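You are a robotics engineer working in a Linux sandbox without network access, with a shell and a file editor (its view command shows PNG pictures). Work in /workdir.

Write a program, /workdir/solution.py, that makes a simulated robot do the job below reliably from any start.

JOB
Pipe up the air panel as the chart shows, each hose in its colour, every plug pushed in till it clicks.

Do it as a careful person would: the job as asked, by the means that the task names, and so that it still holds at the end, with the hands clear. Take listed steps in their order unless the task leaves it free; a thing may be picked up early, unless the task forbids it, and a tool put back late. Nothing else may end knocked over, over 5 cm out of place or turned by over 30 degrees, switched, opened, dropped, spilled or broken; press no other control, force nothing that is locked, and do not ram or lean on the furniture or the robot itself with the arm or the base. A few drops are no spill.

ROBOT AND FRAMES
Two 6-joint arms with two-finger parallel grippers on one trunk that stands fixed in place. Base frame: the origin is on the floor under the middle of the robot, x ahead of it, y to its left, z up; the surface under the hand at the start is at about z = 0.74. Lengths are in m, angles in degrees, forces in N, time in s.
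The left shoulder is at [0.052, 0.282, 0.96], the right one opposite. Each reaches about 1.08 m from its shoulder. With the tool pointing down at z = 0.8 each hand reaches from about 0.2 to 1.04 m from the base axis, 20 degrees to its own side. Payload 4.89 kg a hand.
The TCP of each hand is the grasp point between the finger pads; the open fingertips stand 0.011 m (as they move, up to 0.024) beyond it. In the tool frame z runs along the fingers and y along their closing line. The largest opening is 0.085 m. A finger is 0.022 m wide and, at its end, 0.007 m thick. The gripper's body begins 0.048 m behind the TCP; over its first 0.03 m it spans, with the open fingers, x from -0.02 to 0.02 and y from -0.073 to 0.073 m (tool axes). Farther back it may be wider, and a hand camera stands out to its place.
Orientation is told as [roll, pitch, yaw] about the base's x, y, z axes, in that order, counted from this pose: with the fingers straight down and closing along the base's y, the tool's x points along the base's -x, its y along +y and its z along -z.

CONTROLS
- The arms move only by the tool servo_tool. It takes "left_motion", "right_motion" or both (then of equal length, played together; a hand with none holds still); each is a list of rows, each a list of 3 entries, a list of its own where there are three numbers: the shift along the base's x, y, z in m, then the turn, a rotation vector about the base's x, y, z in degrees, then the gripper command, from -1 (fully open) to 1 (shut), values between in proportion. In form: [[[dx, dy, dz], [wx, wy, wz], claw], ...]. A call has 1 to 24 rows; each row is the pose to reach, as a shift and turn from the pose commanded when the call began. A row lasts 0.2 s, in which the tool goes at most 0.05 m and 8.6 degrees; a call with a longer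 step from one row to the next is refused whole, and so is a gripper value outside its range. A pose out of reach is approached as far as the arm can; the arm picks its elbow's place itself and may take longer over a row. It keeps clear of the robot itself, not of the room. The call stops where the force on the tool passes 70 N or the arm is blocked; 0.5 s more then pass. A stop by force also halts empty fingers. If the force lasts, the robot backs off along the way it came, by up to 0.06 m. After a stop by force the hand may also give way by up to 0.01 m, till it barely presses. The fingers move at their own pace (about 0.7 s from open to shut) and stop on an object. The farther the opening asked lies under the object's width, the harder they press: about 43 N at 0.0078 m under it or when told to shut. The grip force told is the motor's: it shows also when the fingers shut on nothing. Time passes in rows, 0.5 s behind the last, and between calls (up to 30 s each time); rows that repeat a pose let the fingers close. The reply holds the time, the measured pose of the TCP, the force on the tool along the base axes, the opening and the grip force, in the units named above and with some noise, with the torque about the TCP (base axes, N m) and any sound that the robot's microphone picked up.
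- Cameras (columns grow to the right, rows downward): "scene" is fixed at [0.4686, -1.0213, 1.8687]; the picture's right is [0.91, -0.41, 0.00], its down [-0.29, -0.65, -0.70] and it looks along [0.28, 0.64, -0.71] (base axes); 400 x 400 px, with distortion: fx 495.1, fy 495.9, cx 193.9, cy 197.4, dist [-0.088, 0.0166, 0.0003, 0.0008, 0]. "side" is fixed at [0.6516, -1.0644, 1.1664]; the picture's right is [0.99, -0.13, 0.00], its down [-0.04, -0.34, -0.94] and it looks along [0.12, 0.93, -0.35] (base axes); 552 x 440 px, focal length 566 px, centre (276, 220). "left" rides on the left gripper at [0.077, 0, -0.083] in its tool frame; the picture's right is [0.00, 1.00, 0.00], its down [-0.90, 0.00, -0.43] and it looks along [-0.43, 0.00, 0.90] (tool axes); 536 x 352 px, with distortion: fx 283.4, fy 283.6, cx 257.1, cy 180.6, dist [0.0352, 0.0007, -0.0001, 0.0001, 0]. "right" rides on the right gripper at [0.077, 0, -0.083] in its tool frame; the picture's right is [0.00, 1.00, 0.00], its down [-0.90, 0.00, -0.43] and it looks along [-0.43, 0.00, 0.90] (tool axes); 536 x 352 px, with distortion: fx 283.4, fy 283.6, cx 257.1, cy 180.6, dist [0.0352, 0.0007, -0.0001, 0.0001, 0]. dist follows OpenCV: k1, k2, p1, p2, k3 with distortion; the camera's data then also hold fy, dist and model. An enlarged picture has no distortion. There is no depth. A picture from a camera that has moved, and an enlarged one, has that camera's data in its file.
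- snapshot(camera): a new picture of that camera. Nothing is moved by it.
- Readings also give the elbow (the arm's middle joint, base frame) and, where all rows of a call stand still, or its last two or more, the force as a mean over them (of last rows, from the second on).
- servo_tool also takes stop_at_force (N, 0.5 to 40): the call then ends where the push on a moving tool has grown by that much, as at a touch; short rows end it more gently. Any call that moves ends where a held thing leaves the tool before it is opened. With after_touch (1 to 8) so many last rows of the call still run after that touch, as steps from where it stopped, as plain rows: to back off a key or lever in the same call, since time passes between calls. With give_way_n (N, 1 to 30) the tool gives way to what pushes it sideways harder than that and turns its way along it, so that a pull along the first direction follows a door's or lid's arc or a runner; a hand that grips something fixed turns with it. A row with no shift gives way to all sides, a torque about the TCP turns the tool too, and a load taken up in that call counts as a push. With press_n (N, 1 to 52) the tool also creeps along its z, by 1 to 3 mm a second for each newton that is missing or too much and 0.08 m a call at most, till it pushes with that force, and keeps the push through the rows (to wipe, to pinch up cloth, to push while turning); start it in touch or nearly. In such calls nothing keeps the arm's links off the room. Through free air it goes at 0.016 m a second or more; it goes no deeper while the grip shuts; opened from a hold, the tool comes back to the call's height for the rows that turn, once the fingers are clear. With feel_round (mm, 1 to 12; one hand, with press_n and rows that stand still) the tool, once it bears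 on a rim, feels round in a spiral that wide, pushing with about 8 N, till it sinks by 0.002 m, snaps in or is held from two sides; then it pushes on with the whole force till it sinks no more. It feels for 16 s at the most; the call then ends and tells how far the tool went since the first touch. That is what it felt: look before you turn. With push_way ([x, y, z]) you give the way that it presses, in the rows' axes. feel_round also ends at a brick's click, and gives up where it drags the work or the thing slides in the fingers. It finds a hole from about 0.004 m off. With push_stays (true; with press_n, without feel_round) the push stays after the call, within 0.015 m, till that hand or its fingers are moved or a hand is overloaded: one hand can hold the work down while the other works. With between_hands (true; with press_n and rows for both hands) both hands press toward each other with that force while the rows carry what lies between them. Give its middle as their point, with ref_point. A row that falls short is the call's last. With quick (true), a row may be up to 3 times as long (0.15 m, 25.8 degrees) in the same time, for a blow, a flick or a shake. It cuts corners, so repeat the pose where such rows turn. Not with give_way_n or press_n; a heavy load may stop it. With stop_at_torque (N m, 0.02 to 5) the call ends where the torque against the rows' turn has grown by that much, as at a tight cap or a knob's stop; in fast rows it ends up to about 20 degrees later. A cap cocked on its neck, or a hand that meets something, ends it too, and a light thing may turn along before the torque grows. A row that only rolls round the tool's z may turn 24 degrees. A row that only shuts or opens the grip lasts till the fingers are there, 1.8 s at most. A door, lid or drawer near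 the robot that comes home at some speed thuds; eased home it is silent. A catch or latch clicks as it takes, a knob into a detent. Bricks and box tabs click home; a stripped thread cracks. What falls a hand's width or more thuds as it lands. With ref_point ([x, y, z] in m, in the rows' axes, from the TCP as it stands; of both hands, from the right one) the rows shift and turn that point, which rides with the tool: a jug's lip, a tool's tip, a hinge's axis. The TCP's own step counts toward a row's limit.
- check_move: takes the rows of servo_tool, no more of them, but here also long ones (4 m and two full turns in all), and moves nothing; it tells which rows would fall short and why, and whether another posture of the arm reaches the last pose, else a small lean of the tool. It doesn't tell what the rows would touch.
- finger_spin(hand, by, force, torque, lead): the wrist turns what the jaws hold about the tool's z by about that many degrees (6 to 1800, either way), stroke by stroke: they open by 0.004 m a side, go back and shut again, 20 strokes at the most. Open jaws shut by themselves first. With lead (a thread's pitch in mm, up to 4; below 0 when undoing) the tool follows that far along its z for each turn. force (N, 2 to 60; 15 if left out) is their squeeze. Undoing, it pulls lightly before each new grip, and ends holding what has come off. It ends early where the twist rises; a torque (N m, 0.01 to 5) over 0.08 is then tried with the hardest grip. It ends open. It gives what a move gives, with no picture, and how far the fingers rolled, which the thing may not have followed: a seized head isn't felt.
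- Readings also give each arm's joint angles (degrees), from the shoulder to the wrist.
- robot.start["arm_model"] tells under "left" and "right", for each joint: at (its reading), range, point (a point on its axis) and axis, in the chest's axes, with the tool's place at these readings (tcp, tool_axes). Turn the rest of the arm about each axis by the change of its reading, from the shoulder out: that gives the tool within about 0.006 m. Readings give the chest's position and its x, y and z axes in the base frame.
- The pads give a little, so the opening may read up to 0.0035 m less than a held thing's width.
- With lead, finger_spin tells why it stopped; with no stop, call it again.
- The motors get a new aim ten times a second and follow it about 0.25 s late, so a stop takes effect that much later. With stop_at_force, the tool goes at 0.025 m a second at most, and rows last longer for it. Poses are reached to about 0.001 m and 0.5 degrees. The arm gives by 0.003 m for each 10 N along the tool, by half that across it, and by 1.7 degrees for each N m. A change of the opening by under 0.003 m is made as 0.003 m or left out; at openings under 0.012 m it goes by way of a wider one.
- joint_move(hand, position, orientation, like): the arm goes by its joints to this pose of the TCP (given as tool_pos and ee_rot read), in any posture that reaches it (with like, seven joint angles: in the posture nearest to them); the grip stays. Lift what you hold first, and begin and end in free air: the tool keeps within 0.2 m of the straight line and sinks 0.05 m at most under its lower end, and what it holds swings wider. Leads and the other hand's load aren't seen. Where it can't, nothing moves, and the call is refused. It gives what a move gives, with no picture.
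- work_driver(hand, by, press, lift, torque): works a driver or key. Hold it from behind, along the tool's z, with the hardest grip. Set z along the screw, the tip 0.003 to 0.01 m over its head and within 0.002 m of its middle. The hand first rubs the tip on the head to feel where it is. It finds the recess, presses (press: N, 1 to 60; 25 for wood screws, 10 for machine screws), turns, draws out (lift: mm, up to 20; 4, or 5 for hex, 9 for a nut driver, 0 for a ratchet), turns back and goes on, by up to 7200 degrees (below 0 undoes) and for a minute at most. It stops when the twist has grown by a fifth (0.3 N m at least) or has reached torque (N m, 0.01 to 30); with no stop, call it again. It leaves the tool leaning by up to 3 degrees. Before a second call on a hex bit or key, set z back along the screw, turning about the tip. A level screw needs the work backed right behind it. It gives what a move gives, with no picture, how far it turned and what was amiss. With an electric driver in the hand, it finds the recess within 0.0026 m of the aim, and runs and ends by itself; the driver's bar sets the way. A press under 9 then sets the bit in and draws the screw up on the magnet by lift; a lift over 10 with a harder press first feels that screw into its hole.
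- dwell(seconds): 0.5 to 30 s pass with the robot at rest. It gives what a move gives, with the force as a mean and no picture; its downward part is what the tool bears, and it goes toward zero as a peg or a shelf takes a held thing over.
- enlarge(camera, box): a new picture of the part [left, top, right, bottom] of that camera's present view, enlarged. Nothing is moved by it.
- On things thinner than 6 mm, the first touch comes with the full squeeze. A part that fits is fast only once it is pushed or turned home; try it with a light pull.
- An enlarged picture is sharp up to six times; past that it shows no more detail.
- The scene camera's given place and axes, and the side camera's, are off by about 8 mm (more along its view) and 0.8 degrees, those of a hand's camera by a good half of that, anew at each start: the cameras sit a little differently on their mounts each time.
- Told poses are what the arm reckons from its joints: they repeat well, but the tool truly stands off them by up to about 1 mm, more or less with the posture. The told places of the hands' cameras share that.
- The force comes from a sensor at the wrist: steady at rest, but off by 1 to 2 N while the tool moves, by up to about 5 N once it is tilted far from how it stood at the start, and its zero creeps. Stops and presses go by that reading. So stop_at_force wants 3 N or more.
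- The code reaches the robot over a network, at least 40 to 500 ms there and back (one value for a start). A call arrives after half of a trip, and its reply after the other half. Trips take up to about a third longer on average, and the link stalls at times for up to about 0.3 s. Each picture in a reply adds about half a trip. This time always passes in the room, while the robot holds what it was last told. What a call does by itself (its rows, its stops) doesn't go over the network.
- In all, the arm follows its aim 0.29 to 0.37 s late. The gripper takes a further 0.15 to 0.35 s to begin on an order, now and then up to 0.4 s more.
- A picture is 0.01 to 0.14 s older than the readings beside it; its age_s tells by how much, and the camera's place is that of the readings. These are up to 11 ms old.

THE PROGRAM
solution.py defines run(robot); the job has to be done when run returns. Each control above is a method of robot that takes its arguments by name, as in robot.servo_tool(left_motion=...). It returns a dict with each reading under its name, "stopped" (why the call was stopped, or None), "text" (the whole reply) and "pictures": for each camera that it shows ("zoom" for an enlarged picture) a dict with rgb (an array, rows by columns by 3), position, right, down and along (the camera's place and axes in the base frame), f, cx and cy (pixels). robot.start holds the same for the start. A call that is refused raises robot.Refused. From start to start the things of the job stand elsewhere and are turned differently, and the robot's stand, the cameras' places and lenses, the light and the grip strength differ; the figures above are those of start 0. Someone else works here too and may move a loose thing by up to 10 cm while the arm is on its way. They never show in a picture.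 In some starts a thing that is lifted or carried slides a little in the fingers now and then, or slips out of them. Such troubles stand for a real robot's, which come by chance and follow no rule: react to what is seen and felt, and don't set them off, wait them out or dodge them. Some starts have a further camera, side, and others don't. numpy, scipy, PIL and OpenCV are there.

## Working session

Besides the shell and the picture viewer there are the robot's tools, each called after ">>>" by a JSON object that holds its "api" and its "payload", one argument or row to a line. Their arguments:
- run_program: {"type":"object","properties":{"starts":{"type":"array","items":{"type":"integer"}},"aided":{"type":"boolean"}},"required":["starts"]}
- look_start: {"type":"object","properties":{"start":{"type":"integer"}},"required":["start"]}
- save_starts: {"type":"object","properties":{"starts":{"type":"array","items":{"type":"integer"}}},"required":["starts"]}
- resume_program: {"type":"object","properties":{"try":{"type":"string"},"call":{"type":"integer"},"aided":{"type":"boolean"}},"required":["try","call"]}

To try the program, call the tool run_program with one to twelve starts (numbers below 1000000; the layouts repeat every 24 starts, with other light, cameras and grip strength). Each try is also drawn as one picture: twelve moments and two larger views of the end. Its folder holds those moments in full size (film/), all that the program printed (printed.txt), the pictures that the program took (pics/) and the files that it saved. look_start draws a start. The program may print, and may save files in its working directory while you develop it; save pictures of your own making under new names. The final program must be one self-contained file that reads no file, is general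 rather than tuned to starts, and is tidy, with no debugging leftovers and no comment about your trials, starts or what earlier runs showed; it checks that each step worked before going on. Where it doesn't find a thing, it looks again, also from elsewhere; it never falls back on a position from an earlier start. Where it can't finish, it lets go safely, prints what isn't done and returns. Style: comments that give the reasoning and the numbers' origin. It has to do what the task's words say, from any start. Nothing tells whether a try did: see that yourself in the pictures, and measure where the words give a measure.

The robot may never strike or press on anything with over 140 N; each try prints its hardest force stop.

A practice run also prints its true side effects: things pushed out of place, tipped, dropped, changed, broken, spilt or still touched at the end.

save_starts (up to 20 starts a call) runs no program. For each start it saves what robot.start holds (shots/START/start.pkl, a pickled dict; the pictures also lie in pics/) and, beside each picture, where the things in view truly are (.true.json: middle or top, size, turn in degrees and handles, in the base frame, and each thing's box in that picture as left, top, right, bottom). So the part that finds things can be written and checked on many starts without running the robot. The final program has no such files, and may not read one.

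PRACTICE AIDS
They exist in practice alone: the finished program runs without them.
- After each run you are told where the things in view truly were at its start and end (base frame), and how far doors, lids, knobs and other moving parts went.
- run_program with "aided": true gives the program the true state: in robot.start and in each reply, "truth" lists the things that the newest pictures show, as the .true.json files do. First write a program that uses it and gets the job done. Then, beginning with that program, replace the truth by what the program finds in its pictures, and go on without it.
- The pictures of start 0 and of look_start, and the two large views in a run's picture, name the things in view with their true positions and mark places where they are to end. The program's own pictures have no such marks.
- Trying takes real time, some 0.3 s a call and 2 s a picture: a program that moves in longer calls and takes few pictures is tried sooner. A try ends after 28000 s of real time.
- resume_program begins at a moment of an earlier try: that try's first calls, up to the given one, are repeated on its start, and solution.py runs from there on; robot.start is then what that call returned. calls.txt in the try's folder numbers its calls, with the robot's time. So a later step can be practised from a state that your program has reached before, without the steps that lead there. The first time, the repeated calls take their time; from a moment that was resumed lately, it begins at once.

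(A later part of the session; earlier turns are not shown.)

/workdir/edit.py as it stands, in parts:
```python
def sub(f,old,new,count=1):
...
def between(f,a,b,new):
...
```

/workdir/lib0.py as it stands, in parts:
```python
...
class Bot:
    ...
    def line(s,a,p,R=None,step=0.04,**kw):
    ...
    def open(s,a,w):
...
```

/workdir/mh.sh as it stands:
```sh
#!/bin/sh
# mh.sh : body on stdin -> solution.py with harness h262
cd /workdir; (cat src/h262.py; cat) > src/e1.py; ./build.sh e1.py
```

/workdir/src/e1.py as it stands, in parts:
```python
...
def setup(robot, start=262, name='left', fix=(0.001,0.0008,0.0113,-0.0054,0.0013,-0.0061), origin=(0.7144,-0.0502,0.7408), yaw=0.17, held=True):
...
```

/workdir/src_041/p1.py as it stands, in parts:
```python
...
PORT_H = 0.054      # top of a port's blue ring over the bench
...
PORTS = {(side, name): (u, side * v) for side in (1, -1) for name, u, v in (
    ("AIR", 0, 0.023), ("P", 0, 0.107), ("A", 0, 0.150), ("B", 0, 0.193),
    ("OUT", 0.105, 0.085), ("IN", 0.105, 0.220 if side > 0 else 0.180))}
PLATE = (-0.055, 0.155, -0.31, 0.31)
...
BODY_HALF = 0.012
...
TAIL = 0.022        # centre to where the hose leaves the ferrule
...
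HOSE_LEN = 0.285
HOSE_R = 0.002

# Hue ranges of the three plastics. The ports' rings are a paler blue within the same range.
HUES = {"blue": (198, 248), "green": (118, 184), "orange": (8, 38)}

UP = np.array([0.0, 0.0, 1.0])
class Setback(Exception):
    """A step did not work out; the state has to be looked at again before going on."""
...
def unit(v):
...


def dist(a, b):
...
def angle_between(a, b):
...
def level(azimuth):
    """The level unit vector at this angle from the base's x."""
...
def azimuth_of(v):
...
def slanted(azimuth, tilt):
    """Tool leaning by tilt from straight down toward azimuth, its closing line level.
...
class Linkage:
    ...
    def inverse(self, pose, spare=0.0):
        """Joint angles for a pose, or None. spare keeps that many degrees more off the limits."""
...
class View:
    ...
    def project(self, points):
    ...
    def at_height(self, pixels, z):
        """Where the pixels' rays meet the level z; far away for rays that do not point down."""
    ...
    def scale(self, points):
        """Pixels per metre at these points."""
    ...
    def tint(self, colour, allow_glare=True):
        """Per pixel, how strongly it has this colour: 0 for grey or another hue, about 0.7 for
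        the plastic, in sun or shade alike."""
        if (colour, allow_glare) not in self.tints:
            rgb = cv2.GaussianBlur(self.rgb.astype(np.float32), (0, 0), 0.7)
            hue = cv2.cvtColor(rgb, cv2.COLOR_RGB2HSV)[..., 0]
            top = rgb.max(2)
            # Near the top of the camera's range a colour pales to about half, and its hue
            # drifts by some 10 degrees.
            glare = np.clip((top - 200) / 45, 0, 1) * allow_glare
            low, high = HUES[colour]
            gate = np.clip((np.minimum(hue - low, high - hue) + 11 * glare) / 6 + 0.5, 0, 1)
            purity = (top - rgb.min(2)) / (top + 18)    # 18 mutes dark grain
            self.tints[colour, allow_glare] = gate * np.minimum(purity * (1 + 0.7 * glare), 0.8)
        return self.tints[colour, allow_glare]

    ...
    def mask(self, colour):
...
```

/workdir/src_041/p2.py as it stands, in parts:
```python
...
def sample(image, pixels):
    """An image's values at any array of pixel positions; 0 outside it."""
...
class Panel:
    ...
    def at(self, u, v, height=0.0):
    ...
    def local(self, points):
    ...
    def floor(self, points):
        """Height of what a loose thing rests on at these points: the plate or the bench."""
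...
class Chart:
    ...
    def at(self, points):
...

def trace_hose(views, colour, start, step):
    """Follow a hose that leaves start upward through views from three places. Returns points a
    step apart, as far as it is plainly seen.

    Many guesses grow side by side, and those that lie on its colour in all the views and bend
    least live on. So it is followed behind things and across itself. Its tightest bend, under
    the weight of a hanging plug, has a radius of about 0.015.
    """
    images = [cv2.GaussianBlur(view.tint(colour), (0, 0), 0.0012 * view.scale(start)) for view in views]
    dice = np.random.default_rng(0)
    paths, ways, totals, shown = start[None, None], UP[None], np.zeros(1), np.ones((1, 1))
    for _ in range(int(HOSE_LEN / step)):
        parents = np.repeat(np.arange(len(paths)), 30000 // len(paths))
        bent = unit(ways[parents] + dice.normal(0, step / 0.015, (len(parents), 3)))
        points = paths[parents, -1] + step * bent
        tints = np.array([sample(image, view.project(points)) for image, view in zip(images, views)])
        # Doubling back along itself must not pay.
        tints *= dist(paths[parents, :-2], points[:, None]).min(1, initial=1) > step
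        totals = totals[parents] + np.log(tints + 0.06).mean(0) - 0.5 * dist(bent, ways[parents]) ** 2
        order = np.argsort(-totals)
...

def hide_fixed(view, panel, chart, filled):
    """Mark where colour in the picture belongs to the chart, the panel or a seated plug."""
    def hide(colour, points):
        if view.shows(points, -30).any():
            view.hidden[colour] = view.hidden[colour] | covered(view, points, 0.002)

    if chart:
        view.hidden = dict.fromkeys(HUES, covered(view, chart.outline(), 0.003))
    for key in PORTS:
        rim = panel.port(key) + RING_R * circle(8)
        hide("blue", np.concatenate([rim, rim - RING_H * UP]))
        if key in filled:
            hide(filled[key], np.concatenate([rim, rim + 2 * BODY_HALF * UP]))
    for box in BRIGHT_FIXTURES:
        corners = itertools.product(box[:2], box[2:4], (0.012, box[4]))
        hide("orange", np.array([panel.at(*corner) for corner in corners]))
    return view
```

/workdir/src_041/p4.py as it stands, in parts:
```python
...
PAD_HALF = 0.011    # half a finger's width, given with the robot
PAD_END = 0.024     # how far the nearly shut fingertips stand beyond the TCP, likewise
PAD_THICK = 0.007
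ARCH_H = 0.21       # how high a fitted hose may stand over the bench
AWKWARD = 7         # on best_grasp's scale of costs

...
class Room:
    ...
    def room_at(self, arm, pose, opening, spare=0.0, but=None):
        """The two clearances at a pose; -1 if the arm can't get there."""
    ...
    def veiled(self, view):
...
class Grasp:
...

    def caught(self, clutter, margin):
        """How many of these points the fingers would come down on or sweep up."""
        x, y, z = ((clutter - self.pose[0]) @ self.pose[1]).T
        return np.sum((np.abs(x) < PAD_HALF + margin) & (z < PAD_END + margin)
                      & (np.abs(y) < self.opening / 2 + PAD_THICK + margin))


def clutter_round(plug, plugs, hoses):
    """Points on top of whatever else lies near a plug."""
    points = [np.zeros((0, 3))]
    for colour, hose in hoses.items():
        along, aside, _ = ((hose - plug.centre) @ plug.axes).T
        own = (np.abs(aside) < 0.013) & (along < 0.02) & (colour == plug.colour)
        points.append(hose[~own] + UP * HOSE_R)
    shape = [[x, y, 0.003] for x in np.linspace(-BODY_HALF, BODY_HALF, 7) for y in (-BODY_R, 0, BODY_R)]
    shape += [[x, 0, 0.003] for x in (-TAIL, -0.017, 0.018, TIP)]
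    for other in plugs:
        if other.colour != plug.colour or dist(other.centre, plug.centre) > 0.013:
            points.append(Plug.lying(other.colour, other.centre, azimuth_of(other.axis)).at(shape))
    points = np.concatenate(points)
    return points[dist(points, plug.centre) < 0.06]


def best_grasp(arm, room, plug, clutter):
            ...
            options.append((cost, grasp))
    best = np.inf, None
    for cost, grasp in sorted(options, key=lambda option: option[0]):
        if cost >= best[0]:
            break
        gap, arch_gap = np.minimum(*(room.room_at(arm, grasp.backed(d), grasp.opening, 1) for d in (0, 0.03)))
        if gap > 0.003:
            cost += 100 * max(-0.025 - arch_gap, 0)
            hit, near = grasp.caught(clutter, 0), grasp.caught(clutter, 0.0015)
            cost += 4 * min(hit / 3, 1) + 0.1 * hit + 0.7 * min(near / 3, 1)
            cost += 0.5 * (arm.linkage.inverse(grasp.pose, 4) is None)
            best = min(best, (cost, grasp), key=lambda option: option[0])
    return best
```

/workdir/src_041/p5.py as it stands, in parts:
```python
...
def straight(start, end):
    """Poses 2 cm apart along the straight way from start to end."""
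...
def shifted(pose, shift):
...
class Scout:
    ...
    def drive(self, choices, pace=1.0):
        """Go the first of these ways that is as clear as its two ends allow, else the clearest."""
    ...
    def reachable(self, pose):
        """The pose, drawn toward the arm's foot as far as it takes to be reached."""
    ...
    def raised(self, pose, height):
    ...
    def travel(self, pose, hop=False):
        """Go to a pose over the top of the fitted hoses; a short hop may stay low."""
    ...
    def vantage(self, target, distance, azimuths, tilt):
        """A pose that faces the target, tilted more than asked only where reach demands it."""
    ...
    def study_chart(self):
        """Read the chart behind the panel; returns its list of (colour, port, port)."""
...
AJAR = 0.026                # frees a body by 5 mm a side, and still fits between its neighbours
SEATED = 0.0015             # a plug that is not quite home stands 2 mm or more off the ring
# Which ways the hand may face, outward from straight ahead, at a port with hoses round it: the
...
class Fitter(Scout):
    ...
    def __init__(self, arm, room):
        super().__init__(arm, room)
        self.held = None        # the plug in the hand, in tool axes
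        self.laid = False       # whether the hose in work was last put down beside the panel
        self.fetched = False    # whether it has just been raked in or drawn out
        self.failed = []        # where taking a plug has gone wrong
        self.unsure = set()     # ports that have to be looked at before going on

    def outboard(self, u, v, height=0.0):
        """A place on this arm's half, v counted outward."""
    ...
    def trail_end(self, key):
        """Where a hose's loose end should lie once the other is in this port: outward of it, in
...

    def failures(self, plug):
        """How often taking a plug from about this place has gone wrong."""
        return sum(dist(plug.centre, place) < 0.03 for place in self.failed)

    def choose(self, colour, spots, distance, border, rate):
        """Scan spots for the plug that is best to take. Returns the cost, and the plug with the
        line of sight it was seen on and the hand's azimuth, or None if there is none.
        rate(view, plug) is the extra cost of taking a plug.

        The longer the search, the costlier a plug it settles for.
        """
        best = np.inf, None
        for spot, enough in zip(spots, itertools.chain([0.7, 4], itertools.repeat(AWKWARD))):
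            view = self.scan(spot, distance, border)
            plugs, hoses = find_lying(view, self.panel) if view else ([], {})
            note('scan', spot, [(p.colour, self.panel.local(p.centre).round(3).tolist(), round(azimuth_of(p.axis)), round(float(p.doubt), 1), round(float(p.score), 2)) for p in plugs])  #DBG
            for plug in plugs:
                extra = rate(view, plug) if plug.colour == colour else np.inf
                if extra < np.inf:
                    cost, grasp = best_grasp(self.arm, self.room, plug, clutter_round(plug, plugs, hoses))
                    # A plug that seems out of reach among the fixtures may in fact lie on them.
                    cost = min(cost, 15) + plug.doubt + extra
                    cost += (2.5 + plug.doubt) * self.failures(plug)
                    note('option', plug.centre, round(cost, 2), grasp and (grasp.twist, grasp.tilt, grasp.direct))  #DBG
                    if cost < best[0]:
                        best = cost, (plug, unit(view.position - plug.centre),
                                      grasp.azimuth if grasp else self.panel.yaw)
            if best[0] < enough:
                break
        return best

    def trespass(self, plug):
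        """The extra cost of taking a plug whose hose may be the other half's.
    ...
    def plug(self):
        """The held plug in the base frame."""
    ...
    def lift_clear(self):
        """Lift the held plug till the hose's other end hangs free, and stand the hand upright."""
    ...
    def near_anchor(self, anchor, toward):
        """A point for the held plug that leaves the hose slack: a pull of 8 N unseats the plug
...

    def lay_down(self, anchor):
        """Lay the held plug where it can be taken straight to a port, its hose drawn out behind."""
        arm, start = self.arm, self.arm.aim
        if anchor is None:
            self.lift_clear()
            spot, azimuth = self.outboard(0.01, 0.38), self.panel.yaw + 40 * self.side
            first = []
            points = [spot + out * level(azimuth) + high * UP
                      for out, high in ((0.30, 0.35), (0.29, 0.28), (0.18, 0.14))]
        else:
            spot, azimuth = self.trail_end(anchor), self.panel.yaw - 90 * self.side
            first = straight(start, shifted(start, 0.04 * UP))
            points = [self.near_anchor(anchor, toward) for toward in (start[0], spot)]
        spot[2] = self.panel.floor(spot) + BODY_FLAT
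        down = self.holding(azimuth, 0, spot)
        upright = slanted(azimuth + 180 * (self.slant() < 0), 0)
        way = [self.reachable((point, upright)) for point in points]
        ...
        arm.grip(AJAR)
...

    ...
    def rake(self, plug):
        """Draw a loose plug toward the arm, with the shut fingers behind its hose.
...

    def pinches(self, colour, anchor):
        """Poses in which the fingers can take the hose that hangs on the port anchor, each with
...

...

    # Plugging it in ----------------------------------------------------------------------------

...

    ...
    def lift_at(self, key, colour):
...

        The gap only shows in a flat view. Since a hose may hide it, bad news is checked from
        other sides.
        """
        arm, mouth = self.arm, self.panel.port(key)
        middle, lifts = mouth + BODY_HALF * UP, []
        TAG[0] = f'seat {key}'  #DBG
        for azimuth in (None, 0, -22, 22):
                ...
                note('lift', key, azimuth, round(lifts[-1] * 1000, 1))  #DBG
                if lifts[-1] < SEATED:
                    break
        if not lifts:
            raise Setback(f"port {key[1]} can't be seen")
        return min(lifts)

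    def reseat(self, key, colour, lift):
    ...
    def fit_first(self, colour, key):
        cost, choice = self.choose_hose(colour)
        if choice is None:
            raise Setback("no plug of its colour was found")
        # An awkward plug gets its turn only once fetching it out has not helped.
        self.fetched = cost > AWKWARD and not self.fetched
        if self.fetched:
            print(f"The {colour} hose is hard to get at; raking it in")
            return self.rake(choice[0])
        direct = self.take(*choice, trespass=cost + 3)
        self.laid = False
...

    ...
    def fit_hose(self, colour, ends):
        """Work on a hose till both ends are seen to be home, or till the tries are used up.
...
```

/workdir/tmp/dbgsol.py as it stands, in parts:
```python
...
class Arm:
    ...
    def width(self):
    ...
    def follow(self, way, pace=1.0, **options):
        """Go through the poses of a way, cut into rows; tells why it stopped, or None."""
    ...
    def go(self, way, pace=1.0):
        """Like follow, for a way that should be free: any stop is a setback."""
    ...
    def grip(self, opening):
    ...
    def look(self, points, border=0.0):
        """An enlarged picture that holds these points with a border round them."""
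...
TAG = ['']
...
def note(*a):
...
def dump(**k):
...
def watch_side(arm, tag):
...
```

View /workdir/tmp/m.png

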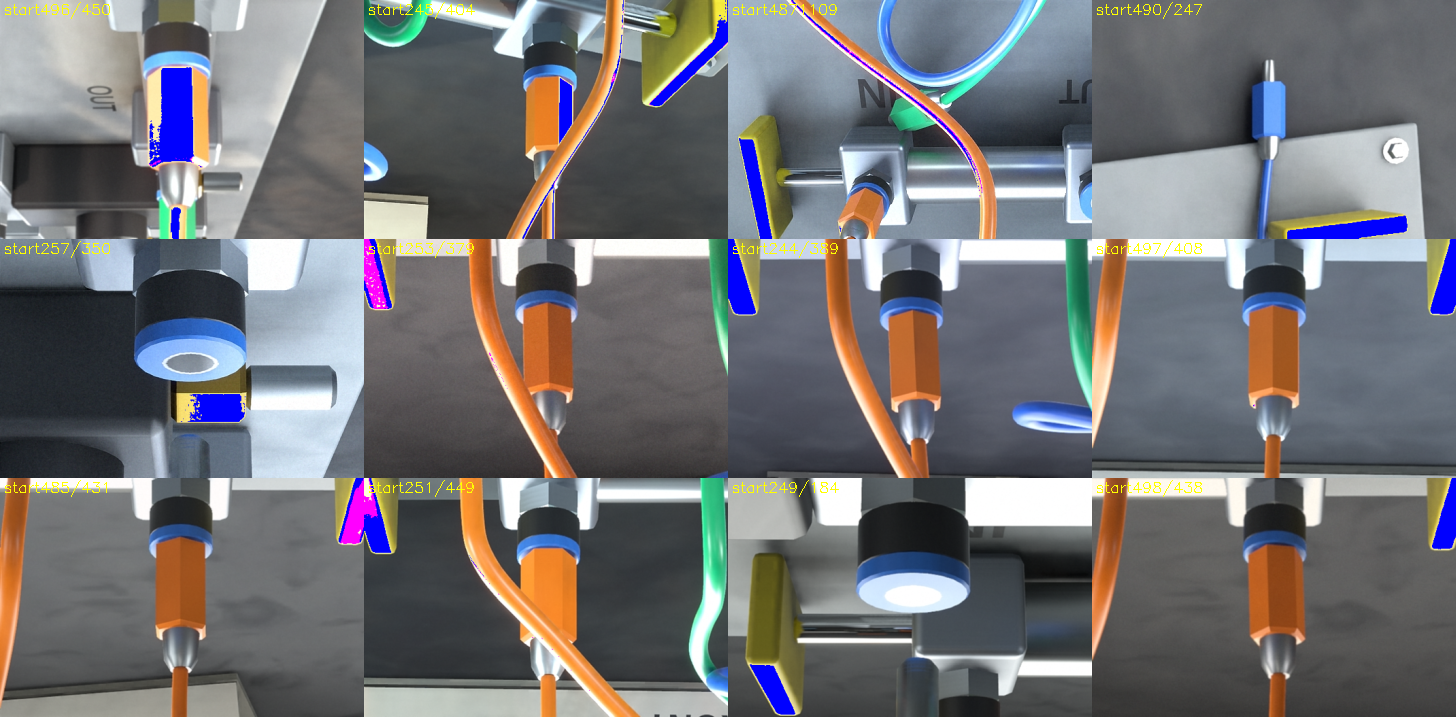

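```bash
cd /workdir && cat > e.py <<'E'
from edit import *
# bleached orange
sub('p1.py','''            # Near the top of the camera's range a colour pales to about half, and its hue
            # drifts by some 10 degrees.
            glare = np.clip((top - 200) / 45, 0, 1) * allow_glare
            low, high = HUES[colour]
''','''            # Near the top of the camera's range a colour pales to about half, and its hue
            # drifts by some 10 degrees. Once red is at the very top, orange goes on to yellow.
            glare = np.clip((top - 200) / 45, 0, 1) * allow_glare
            low, high = HUES[colour]
            high = high + 14 * glare * (top > 248) * (colour == "orange")
''')
# seat check
sub('p5.py',"SEATED = 0.0015             # a plug that is not quite home stands 2 mm or more off the ring",
            "SEATED = 0.0009             # a plug may click and still jam 2 mm short, which reads as 1 to 2")
sub('p5.py','''        The gap only shows in a flat view. Since a hose may hide it, bad news is checked from
        other sides.
''','''        The gap only shows in a flat view. Since a hose may hide it, bad news is checked from
        other sides; it takes most of the views that show the plug to overrule it.
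''')
sub('p5.py','''        middle, lifts = mouth + BODY_HALF * UP, []
''','''        middle, lifts, verdict = mouth + BODY_HALF * UP, [], None
''')
sub('p5.py','''                if lifts[-1] < SEATED:
                    break
        if not lifts:
            raise Setback(f"port {key[1]} can't be seen")
        return min(lifts)
''','''                verdict = np.median([lift for lift in lifts if lift < np.inf] or [np.inf])
                if verdict < SEATED:
                    break
        if verdict is None:
            raise Setback(f"port {key[1]} can't be seen")
        return verdict
''')
# tracer
between('p2.py','def trace_hose','    for _ in range(int(HOSE_LEN / step))','''def hose_points(views, colour, bench):
    """Points over the bench that have a loose hose's colour in views from three places."""
    pixels = 3 * np.argwhere(views[0].mask(colour)[::3, ::3])[:, ::-1]
    points = np.concatenate([views[0].at_height(pixels, bench + h) for h in np.arange(0, ARCH_H, 0.002)])
    return points[np.all([sample(view.mask(colour), view.project(points)) for view in views[1:]], axis=0)]


def trace_hose(views, colour, starts, way):
    """Follow a hose through views from three places, from the best of these starts and setting
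    out this way (zero for any). Returns points a STEP apart, as far as it is plainly seen.

    Many guesses grow side by side, and those that lie on its colour in all the views and bend
    least live on. So it is followed behind things and across itself. Its tightest bend, under
    the weight of a hanging plug, has a radius of about 0.015.
    """
    images = [cv2.GaussianBlur(view.tint(colour), (0, 0), 0.0012 * view.scale(starts[0])) for view in views]
    dice = np.random.default_rng(0)
    paths = dice.permutation(starts)[:1000, None]
    ways, totals, shown = np.tile(way, (len(paths), 1)), np.zeros(len(paths)), np.ones((len(paths), 1))
''')
s=open('src/p2.py').read(); i=s.index('    for _ in range(int(HOSE_LEN / step))'); j=s.index('def hide_fixed')
s=s[:i]+s[i:j].replace('step','STEP')+s[j:]; open('src/p2.py','w').write(s)
sub('p1.py','''HOSE_R = 0.002
''','''HOSE_R = 0.002
ARCH_H = 0.21       # how high a fitted hose may stand over the bench
STEP = 0.008        # between the points of a traced hose: half its tightest bend's radius
''')
sub('p4.py','''ARCH_H = 0.21       # how high a fitted hose may stand over the bench
''','')
# caught as a free function
between('p4.py','''
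    def caught(self''','def clutter_round','''

def caught(pose, opening, clutter, margin):
    """How many of these points the fingers would come down on or sweep up."""
    x, y, z = ((clutter - pose[0]) @ pose[1]).T
    return np.sum((np.abs(x) < PAD_HALF + margin) & (z < PAD_END + margin)
                  & (np.abs(y) < opening / 2 + PAD_THICK + margin))


''')
sub('p4.py',"hit, near = grasp.caught(clutter, 0), grasp.caught(clutter, 0.0015)","hit, near = (caught(grasp.pose, grasp.opening, clutter, margin) for margin in (0, 0.0015))")
# failures by place
sub('p5.py','''    def failures(self, plug):
        """How often taking a plug from about this place has gone wrong."""
        return sum(dist(plug.centre, place) < 0.03 for place in self.failed)
''','''    def failures(self, point):
        """How often taking something from about this point has gone wrong."""
        return sum(dist(point, place) < 0.03 for place in self.failed)
''')
sub('p5.py','self.failures(plug)','self.failures(plug.centre)',2)
sub('p5.py',"# where taking a plug has gone wrong","# where taking a plug or a hose has gone wrong")
sub('p5.py','''SEATED = ''','''PINCH = 0.024               # takes in a traced hose, which may be off by up to 10 mm
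SEATED = ''')
# lay_down shares its way
between('p5.py','    def lay_down','        spot[2] = self.panel.floor','''    def laying_way(self):
        """A spot beside the panel, an azimuth, and a way down to the spot that leaves a hanging
        hose drawn out toward that azimuth."""
        spot, azimuth = self.outboard(0.01, 0.38), self.panel.yaw + 40 * self.side
        return spot, azimuth, [spot + out * level(azimuth) + high * UP
                               for out, high in ((0.30, 0.35), (0.29, 0.28), (0.18, 0.14))]

    def lay_down(self, anchor):
        """Lay the held plug where it can be taken straight to a port, its hose drawn out behind."""
        arm, start = self.arm, self.arm.aim
        if anchor is None:
            self.lift_clear()
            first = []
            spot, azimuth, points = self.laying_way()
        else:
            spot, azimuth = self.trail_end(anchor), self.panel.yaw - 90 * self.side
            first = straight(start, shifted(start, 0.04 * UP))
            points = [self.near_anchor(anchor, toward) for toward in (start[0], spot)]
''')
between('p5.py','    def pinches','    # Plugging it in','''    def surround(self, spot):
        """Views of what lies round a spot, from three places that are not in line."""
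        self.arm.opening = Arm.FULL_OPENING
        TAG[0] = 'trace'  #DBG
        views = []
        for tilt, aside in ((20, 0), (-10, -0.07), (-10, 0.07)):
            pose = self.vantage(spot, 0.38, [self.panel.yaw], tilt)
            if pose is None:
                raise Setback("the hose can't be seen from three places")
            self.travel(self.reachable(shifted(pose, aside * pose[1][:, 1])), hop=True)
            views.append(self.room.veiled(self.arm.look(spot, 0.17)))
        return views

    def pinches(self, views, colour, points, numbers):
        """Poses in which the fingers can take a traced hose at these of its points, each with
        the hand's turn from the hose's way and the length of hose up to there. They keep their
        order, but those among the fitted hoses or where a try has failed come last."""
        dump(kind='trace', points=points)  #DBG
        bench, found = self.panel.bench, []
        others = np.concatenate([hose_points(views, other, bench) for other in HUES if other != colour])
        for k, flip in itertools.product(numbers, (0, 180)):
            point, onward = points[k], unit(points[k + 2] - points[k - 2])
            if point[2] > bench - 0.002 and abs(onward[2]) < 0.85 and self.panel.local(point)[1] * self.side > 0.03:
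                tips = max(point[2] - 0.010, self.panel.floor(point) + 0.0005)
                pose = np.append(point[:2], tips + PAD_END), slanted(azimuth_of(onward) + flip, 0)
                gap, arch_gap = self.room.room_at(self.arm, pose, PINCH, 2)
                if gap > 0.003 and not caught(pose, PINCH, others, 0):
                    found.append((max(-0.025 - arch_gap, 0) + 0.05 * self.failures(pose[0]), (pose, flip, k * STEP)))
        note('pinches', len(points), [(round(c, 3), p[1], round(p[2], 3)) for c, p in found])  #DBG
        return [pinch for _, pinch in sorted(found, key=lambda entry: entry[0])]

    def pinch(self, pose):
        """Shut the fingers on a hose."""
        arm = self.arm
        self.failed.append(pose[0])
        arm.opening = PINCH
        self.travel(shifted(pose, 0.03 * UP))
        arm.follow([pose], stop_at_force=5)
        arm.grip(0)
        if not 0.0012 < arm.width() < 0.006:
            raise Setback(f"the fingers shut to {arm.width() * 1000:.0f} mm, which is no hose")

    def lift_out(self, colour, spot):
        """Take the loose hose that lies near a spot by its length, lift it off what it lies on,
        and lay it beside the panel. This is for one that has fallen among the fixtures."""
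        arm, views = self.arm, self.surround(spot)
        starts = hose_points(views, colour, self.panel.bench)
        starts = starts[(dist(starts[:, :2], spot[:2]) < 0.15) & (self.panel.local(starts)[:, 1] * self.side > 0.06)]
        points = trace_hose(views, colour, starts, np.zeros(3)) if len(starts) else []
        # The middle is best, since the least hangs down from there; the ends may be plugs.
        numbers = sorted(range(5, len(points) - 5), key=lambda k: abs(2 * k - len(points)))
        pinches = self.pinches(views, colour, points, numbers)
        if not pinches:
            raise Setback("the hose can't be taken anywhere")
        note('lift_out', self.panel.local(pinches[0][0][0]), pinches[0][1:])  #DBG
        self.pinch(pinches[0][0])
        # A plug may hook under a fitted hose, which gives way at 8 N.
        if arm.follow([self.raised(arm.aim, 0.37)], stop_at_force=7):
            raise Setback("the hose is caught on something")
        watch_side(self.arm, 'lifted')  #DBG
        # Held square to its way down, both its halves trail behind.
        spot, azimuth, way = self.laying_way()
        headings = sorted((azimuth - 90, azimuth + 90), key=lambda a: angle_between(level(a), level(self.heading())))
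        self.drive([[self.reachable((point, slanted(heading, 0))) for point in way + [spot + (PAD_END + 0.018) * UP]]
                    for heading in headings], 0.6)
        arm.grip(PINCH)
        self.laid = True
        arm.go([shifted(arm.aim, 0.05 * UP)], 0.6)
        watch_side(self.arm, 'laid')  #DBG

    def draw_out(self, colour, anchor):
        """Take a hose that hangs on the port anchor by its length, and swing it out beside the
        panel. This is for an end that lies among the fixtures, or hangs over the bench's edge."""
        arm, foot = self.arm, self.panel.at(*PORTS[anchor])
        views, rise = self.surround(foot), PORT_H + BODY_HALF + TAIL
        points = trace_hose(views, colour, [foot + rise * UP], UP)
        # The farther out the better. Under 0.1 from the port a grip has no say over the end,
        # and the last 0.03 are the plug's.
        numbers = range(min(len(points) - 3, int((HOSE_LEN - 0.03) / STEP)), int(0.1 / STEP), -1)
        outward = azimuth_of(self.trail_end(anchor) - foot)
        for pose, flip, length in self.pinches(views, colour, points, numbers):
            # It goes round by the back, away from the edge, with a quarter of the length slack.
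            bearing, facing = azimuth_of(pose[0] - foot), azimuth_of(np.cross(pose[1][:, 1], UP))
            sweep = self.side * ((self.side * (outward - bearing) + 130) % 360 - 130)
            swing = sweep + (outward + flip - facing - sweep + 180) % 360 - 180
            hub = foot + UP * (rise + 0.35 * length)
            arc = [(hub + 0.65 * length * level(bearing + t * sweep), slanted(facing + t * swing, 0))
                   for t in np.linspace(0, 1, 5)]
            joints = [arm.linkage.inverse(point, 2) for point in [pose] + arc]
            if all(q is not None for q in joints) and np.abs(np.diff(joints, axis=0)).max() < 120:
                break
        else:
            raise Setback("the hose can't be taken anywhere")
        note('pinch', self.panel.local(pose[0]), round(facing), flip, length, 'sweep', round(sweep), round(swing))  #DBG
        self.pinch(pose)
        # The farther out the grip, the lower it has to come for the plug to rest on the bench.
        downs = [(np.append(arc[-1][0][:2], self.panel.bench + PAD_END + height), arc[-1][1])
                 for height in np.arange(0.5 * (HOSE_LEN - length), 0.15, 0.01)]
        down = next((pose for pose in downs if self.room.room_at(arm, pose, PINCH)[0] > 0.008), arc[-1])
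        self.drive([[shifted(pose, 0.03 * UP)] + arc + [down]], 0.5)
        watch_side(self.arm, 'drawn')  #DBG
        arm.grip(PINCH)
        arm.go([shifted(arm.aim, 0.05 * UP)], 0.6)

    def fetch(self, colour, plug):
        """Bring a loose hose to where it can be taken; plug is its end, if one was seen."""
        if plug is None or self.trespass(plug) > AWKWARD:
            print(f"The {colour} hose's ends don't show; looking for it on the panel")
            self.lift_out(colour, self.outboard(0.03, 0.16))
        elif self.panel.local(plug.centre)[0] > PLATE[1] and self.failures(plug.centre) % 4 != 3:
            print(f"The {colour} hose is hard to get at; raking it in")
            self.rake(plug)
        else:
            print(f"The {colour} hose is hard to get at; lifting it out")
            self.lift_out(colour, plug.centre)

''')
between('p5.py','''        if choice is None:
            raise Setback("no plug of its colour''','        direct = self.take','''        # An awkward plug gets its turn only once fetching it out has not helped.
        self.fetched = choice is None or (cost > AWKWARD and not self.fetched)
        if self.fetched:
            return self.fetch(colour, choice and choice[0])
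''')
E
python3 e.py && ./build.sh final && python3 chk.py; cat chk.py
```

```text
lines 2070 long [(1719, 116), (1724, 117), (1743, 117), (1756, 117), (1757, 117)]
once []
undefined set()
attrs never read set()
['"""A plug\'s pose. The columns of axes run to the stem\'s tip, to a corner and to a flat."""', '"""Whether a hose runs from one point to the other. Gaps as long as a ferrule are bridged.', 'def run(robot):']
import ast,re,builtins,collections
src=open('solution.py').read(); t=ast.parse(src)
print('lines',src.count('\n'),'long',[(i+1,len(l)) for i,l in enumerate(src.split('\n')) if len(l)>110])
names=collections.Counter(re.findall(r'[A-Za-z_]\w*',src))
defs=set()
for n in ast.walk(t):
    if isinstance(n,(ast.FunctionDef,ast.ClassDef)): defs.add(n.name)
    if isinstance(n,ast.Name) and isinstance(n.ctx,ast.Store): defs.add(n.id)
    if isinstance(n,ast.Attribute) and isinstance(n.ctx,ast.Store): defs.add(n.attr)
    if isinstance(n,ast.arg): defs.add(n.arg)
    if isinstance(n,ast.alias): defs.add((n.asname or n.name))
    if isinstance(n,ast.ExceptHandler) and n.name: defs.add(n.name)
print('once',[d for d in defs if names[d]==1])
print('undefined',{n.id for n in ast.walk(t) if isinstance(n,ast.Name) and n.id not in defs and not hasattr(builtins,n.id)})
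for f in ast.walk(t):
    if isinstance(f,ast.FunctionDef):
        st={n.id for n in ast.walk(f) if isinstance(n,ast.Name) and isinstance(n.ctx,ast.Store)}|{a.arg for a in f.args.args}
        ld={n.id for n in ast.walk(f) if isinstance(n,ast.Name) and isinstance(n.ctx,ast.Load)}
        u=st-ld-{'_','self','cls'}
        if u: print('unused in',f.name,u)
attrs_st={n.attr for n in ast.walk(t) if isinstance(n,ast.Attribute) and isinstance(n.ctx,ast.Store)}
attrs_ld={n.attr for n in ast.walk(t) if isinstance(n,ast.Attribute) and isinstance(n.ctx,ast.Load)}
print('attrs never read',attrs_st-attrs_ld)
print([l.strip()[:90] for l in src.split('\n') if re.search(r'trial|debug|DBG|truth|\bopen\(|\bruns?\b|TODO|earlier',l)])
```

```bash
cd /workdir && cat > e.py <<'E'
from edit import *
sub('p5.py',"self.failures(plug.centre) % 4 != 3:","self.failures(plug.centre) < 4:")
sub('p5.py','''            if point[2] > bench - 0.002 and abs(onward[2]) < 0.85 and self.panel.local(point)[1] * self.side > 0.03:
''','''            _, v, height = self.panel.local(point)
            if height > -0.002 and v * self.side > 0.03 and abs(onward[2]) < 0.85:
''')
sub('p5.py','''        bench, found = self.panel.bench, []
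        others = np.concatenate([hose_points(views, other, bench) for other in HUES if other != colour])
''','''        others = np.concatenate([hose_points(views, c, self.panel.bench) for c in HUES if c != colour])
        found = []
''')
sub('p5.py','''                    found.append((max(-0.025 - arch_gap, 0) + 0.05 * self.failures(pose[0]), (pose, flip, k * STEP)))
''','''                    cost = max(-0.025 - arch_gap, 0) + 0.05 * self.failures(pose[0])
                    found.append((cost, (pose, flip, k * STEP)))
''')
sub('p5.py','''        starts = starts[(dist(starts[:, :2], spot[:2]) < 0.15) & (self.panel.local(starts)[:, 1] * self.side > 0.06)]
''','''        # The other half's hose of this colour may lean over the middle.
        own = self.panel.local(starts)[:, 1] * self.side > 0.06
        starts = starts[own & (dist(starts[:, :2], spot[:2]) < 0.15)]
''')
sub('p5.py','''        headings = sorted((azimuth - 90, azimuth + 90), key=lambda a: angle_between(level(a), level(self.heading())))
        self.drive([[self.reachable((point, slanted(heading, 0))) for point in way + [spot + (PAD_END + 0.018) * UP]]
                    for heading in headings], 0.6)
''','''        way.append(spot + (PAD_END + 0.018) * UP)
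        headings = sorted((azimuth - 90, azimuth + 90), key=lambda a: -level(a) @ level(self.heading()))
        self.drive([[self.reachable((point, slanted(a, 0))) for point in way] for a in headings], 0.6)
''')
E
python3 e.py && ./build.sh final && python3 chk.py | head -4; ./mh.sh <<'E'
def run(robot):
    f = setup(robot, 487, 'right', (-0.00025, -0.00031, 0.00099, 0.00036, 0.00331, 0.00377) , origin= (0.71607, 0.00104, 0.74009) , yaw= -0.248, held=False)
    f.room.filled.update({(-1,'P'):'blue',(-1,'AIR'):'blue'})
    f.study_chart()
    f.fit_hose('green', [(-1,'A'),(-1,'OUT')])
    print(f.room.filled, f.unsure)
E
```

```text
lines 2074 long []
once []
undefined set()
attrs never read set()
```

>>> {"api": "resume_program", "payload": {
  "try": "041_start487",
  "call": 107
}}

```text
start 487: the program ran to its end; ended at 866 s after 266 calls; force stops 1, the hardest at 70 N; side effects: none; picture: runs/047_start487/film.png
truly, at the start (base frame, m): blue air hose middle [0.975, 0.181, 0.743]; blue plug middle [0.952, 0.018, 0.746], turned -168.0 degrees; blue plug middle [1.042, 0.334, 0.746], turned 156.0 degrees; green air hose middle [0.969, 0.264, 0.744]; green plug middle [1.007, 0.101, 0.746], turned -150.0 degrees; green plug middle [0.933, 0.427, 0.746], turned -167.0 degrees; orange air hose middle [1.048, 0.197, 0.743]; orange plug middle [1.013, 0.033, 0.746], turned 165.0 degrees; orange plug middle [1.083, 0.361, 0.746], turned 165.0 degrees; blue air hose middle [0.92, -0.302, 0.743]; blue plug middle [0.927, -0.134, 0.746], turned -174.0 degrees; blue plug middle [0.912, -0.47, 0.746], turned -174.0 degrees; green air hose middle [1.033, -0.187, 0.743]; green plug middle [1.002, -0.022, 0.746], turned -157.0 degrees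; green plug middle [1.064, -0.352, 0.746], turned -159.0 degrees; orange air hose middle [0.906, -0.218, 0.743]
truly, at the end (base frame, m): blue air hose middle [0.975, 0.181, 0.743]; blue plug middle [0.952, 0.018, 0.746], turned -168.0 degrees; blue plug middle [1.042, 0.334, 0.746], turned 156.0 degrees; green air hose middle [0.969, 0.264, 0.744]; green plug middle [1.007, 0.101, 0.746], turned -150.0 degrees; green plug middle [0.933, 0.427, 0.746], turned -167.0 degrees; orange air hose middle [1.048, 0.197, 0.743]; orange plug middle [1.013, 0.033, 0.746], turned 165.0 degrees; orange plug middle [1.083, 0.361, 0.746], turned 165.0 degrees; blue air hose middle [0.733, -0.098, 0.838]; blue plug middle [0.715, -0.023, 0.8], turned 32.0 degrees; blue plug middle [0.715, -0.107, 0.8], turned -179.0 degrees; green air hose middle [0.763, -0.109, 0.836]; green plug middle [0.82, -0.085, 0.8], turned -60.0 degrees; green plug middle [0.715, -0.15, 0.801], turned -94.0 degrees; orange air hose middle [0.904, -0.217, 0.743]
The green hose is hard to get at; lifting it out
green hose A-OUT: the hose is caught on something
green hose A-OUT: the plug can't be reached
The green hose is hard to get at; lifting it out
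green hose A-OUT: the hose is caught on something
green hose A-OUT: the plug is not where it was seen
The green hose is hard to get at; lifting it out
{(-1, 'P'): 'blue', (-1, 'AIR'): 'blue', (-1, 'A'): 'green', (-1, 'OUT'): 'green'} set()
```

```bash
cd /workdir && cat runs/047_start487/log.txt | grep -n "lift_out\|SETBACK\|stopped\|trace \|pinches\|lift \|push \|felt\|probe\|grasp" | cut -c1-330; cat kv.py | head -20
```

```text
36:[300.0] trace ##########...######.####..#####....# 31
37:[300.0] pinches 32 [(np.float64(0.027), 0, 0.104), (np.float64(0.025), 180, 0.104)]
38:[300.0] lift_out [ 0.0647 -0.145   0.0552] (180, 0.10400000000000001)
42:[310.2]    r n=7 {'stop_at_force': 7} p=[0.7794, -0.1427, 0.8046] q=[11, 49, 71, 120, 90, 44] F=[-2.3, 0.4, 8.0] w=0.0027  stopped in row 1 (right hand): the force on the tool passed its limit at 70 N (the readings are from after the stop); the commanded pose is now the measured one
43:[310.2] SETBACK the hose is caught on something
78:[351.7] SETBACK the plug can't be reached
115:[395.2] trace #######..###.###########............ 24
116:[395.2] pinches 25 [(np.float64(0.087), 0, 0.056), (np.float64(0.09), 180, 0.056)]
117:[395.2] lift_out [ 0.0685 -0.1436  0.0634] (0, 0.056)
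121:[414.7]    r n=7 {'stop_at_force': 7} p=[0.7835, -0.142, 0.9497] q=[11, 42, 61, 103, 90, -122] F=[-0.5, 0.3, -2.4] w=0.0027  stopped in row 4 (right hand): the force on the tool changed by as much as was asked; the commanded pose now lies on the row's line, as far along as the tool go
122:[414.7] SETBACK the hose is caught on something
156:[458.1] SETBACK the plug is not where it was seen
193:[500.9] trace ################.#####.###.#.#.##### 33
194:[500.9] pinches 34 [(np.float64(0.009), 0, 0.064), (np.float64(0.009), 180, 0.064), (np.float64(0.002), 0, 0.056), (np.float64(0.002), 180, 0.056), (np.float64(0.006), 0, 0.048), (np.float64(0.0), 180, 0.048), (np.float64(0.006), 0, 0.04), (np.float64(0.0), 180, 0.04)]
195:[500.9] lift_out [-0.0523 -0.1348  0.0471] (180, 0.048)
219:[565.9] grasp [ 0.0715 -0.3574  0.0065] -57 0 moved [-0.0007  0.0005 -0.    ] 0.0 0 -45 0.025 True
241:[604.3]    r n=1 {'stop_at_force': 7} p=[0.6981, -0.1484, 0.8317] q=[16, 41, 113, 200, 102, 12] F=[2.3, -0.4, 0.5] w=0.0153  stopped in row 1 (right hand): the force on the tool changed by as much as was asked; the commanded pose now lies on the row's line, as far along as the tool go
242:[604.3] probe -0.0008631084251199406 [0.1263 1.0071 0.8631] [ 2.3 -0.4  0.5]
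243:[613.9]    r n=2 {'press_n': 9, 'push_way': [0, 0, -1], 'feel_round': 2} p=[0.6981, -0.1504, 0.8244] q=[16, 42, 114, 202, 101, 10] F=[2.0, -0.4, 6.7] w=0.0143  stopped in row 2 (right hand): it sank and bears again, or is held from two sides; the commanded pose is now the measured one
244:[613.9] felt 0.006305644897478757 [ 0.4025 -0.6301 -6.3056]
246:[615.4] push 22 -0.00980253118448144  0.0143 24.2
248:[616.6] push 34 -0.015402531184481379  0.0133 25.3
263:[629.1]    r n=1 {'stop_at_force': 7} p=[0.6982, -0.15, 0.8252] q=[16, 44, 114, 206, 103, 11] F=[1.9, -0.8, -0.5] w=0.0133  stopped in row 1 (right hand): the force on the tool changed by as much as was asked; the commanded pose now lies on the row's line, as far along as the tool go
264:[629.1] probe 0.00027882813927326833 [-0.2536  0.2201 -0.2788] [ 1.9 -0.8 -0.5]
265:[632.4]    r n=2 {'press_n': 9, 'push_way': [0, 0, -1], 'feel_round': 3} p=[0.6966, -0.1498, 0.8184] q=[16, 45, 114, 208, 103, 11] F=[-0.2, -0.3, 6.0] w=0.0133  stopped in row 2 (right hand): it sank and bears again, or is held from two sides; the commanded pose is now the measured one
266:[632.4] felt 0.006924763609768236 [-1.5743  0.3557 -6.9248]
269:[635.1] push 22 -0.010174545521525476  0.0133 24.7
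271:[636.4] push 34 -0.011279808306345625 snap 0.0133 25.0
275:[640.4] lift (-1, 'A') None 1.8
278:[646.2] lift (-1, 'A') 0 1.4
281:[652.1] lift (-1, 'A') -22 1.7
284:[658.3] lift (-1, 'A') 22 1.7
290:[671.3] push 22 -0.009716989538649697  0.0133 24.9
292:[672.5] push 34 -0.010978858524677788  0.0133 24.9
296:[676.5] lift (-1, 'A') None 1.0
299:[682.3] lift (-1, 'A') 0 1.0
302:[688.1] lift (-1, 'A') -22 1.2
305:[694.0] lift (-1, 'A') 22 1.3
311:[706.5] push 22 -0.010550559135107225  0.0133 24.8
313:[707.7] push 34 -0.011813213356633052  0.0133 24.8
317:[711.8] lift (-1, 'A') None 1.9
320:[717.8] lift (-1, 'A') 0 1.7
323:[723.2] lift (-1, 'A') -22 3.2
326:[729.3] lift (-1, 'A') 22 2.1
332:[742.0] push 22 -0.010384016143291826  0.0133 24.6
334:[743.2] push 34 -0.010947456323311573  0.0133 24.4
338:[747.6] lift (-1, 'A') None 2.2
341:[753.0] lift (-1, 'A') 0 2.2
344:[758.1] lift (-1, 'A') -22 3.2
347:[764.0] lift (-1, 'A') 22 2.2
353:[776.1] push 22 -0.010250390823437767  0.0133 24.6
355:[777.5] push 34 -0.010413213356632985  0.0133 24.6
359:[781.7] lift (-1, 'A') None 2.2
362:[786.9] lift (-1, 'A') 0 2.3
365:[791.8] lift (-1, 'A') -22 3.2
368:[797.4] lift (-1, 'A') 22 2.4
374:[809.5] push 22 -0.010450517057157889  0.0133 24.8
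376:[810.8] push 34 -0.012181545620334862  0.0133 24.4
380:[814.5] lift (-1, 'A') None 0.2
390:[829.0] grasp [ 0.0203 -0.3395  0.0065] -50 0 moved [-0.0006  0.0005 -0.    ] 0.0 0 -45 0.025 True
410:[853.0]    r n=1 {'stop_at_force': 7} p=[0.8198, -0.1024, 0.8295] q=[1, 52, 71, 125, 46, -88] F=[-1.8, -2.0, 2.5] w=0.0129  stopped in row 1 (right hand): the force on the tool changed by as much as was asked; the commanded pose now lies on the row's line, as far along as the tool go
411:[853.0] probe 0.0018328928389377275 [-0.5682 -0.1054 -1.8329] [-2.   1.8  2.5]
412:[860.3]    r n=2 {'press_n': 9, 'push_way': [0, 0, -1], 'feel_round': 2} p=[0.8188, -0.1035, 0.8235] q=[1, 53, 72, 127, 44, -90] F=[-0.1, -2.8, 9.4] w=0.0133  stopped in row 2 (right hand): it sank and bears again, or is held from two sides; the commanded pose is now the measured one
413:[860.3] felt 0.007157217548354411 [-0.2693  0.2292 -7.1572]
415:[861.8] push 22 -0.012319017890753577 snap 0.0129 24.6
419:[865.6] lift (-1, 'OUT') None 0.2
import pickle,sys,numpy as np,cv2,glob,os
from PIL import Image
def load(f): return pickle.load(open(f,'rb'))
def sheet(ims,cols,scale,out,labels=None):
    W=int(536*scale);H=int(352*scale); rows=(len(ims)+cols-1)//cols
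    S=np.zeros((rows*H,cols*W,3),np.uint8)
    for i,im in enumerate(ims):
        im=np.ascontiguousarray(im); k=min(W/im.shape[1],H/im.shape[0]); im=cv2.resize(im,None,fx=k,fy=k,interpolation=cv2.INTER_AREA if k<1 else cv2.INTER_CUBIC)[:H,:W].copy()
        if labels: cv2.putText(im,str(labels[i]),(3,14),0,.45,(255,255,0),1,cv2.LINE_AA)
        S[i//cols*H:i//cols*H+im.shape[0],i%cols*W:i%cols*W+im.shape[1]]=im
    Image.fromarray(S).save(out)
if __name__=='__main__':
    out,cols,scale=sys.argv[1],int(sys.argv[2]),float(sys.argv[3]); fs=sys.argv[4:]
    K=[load(f) for f in fs]
    sheet([k['picture']['rgb'] for k in K],cols,scale,out,[f.split('/')[-2][4:]+' '+os.path.basename(f)[:-4]+' '+k['tag'] for f,k in zip(fs,K)])
```

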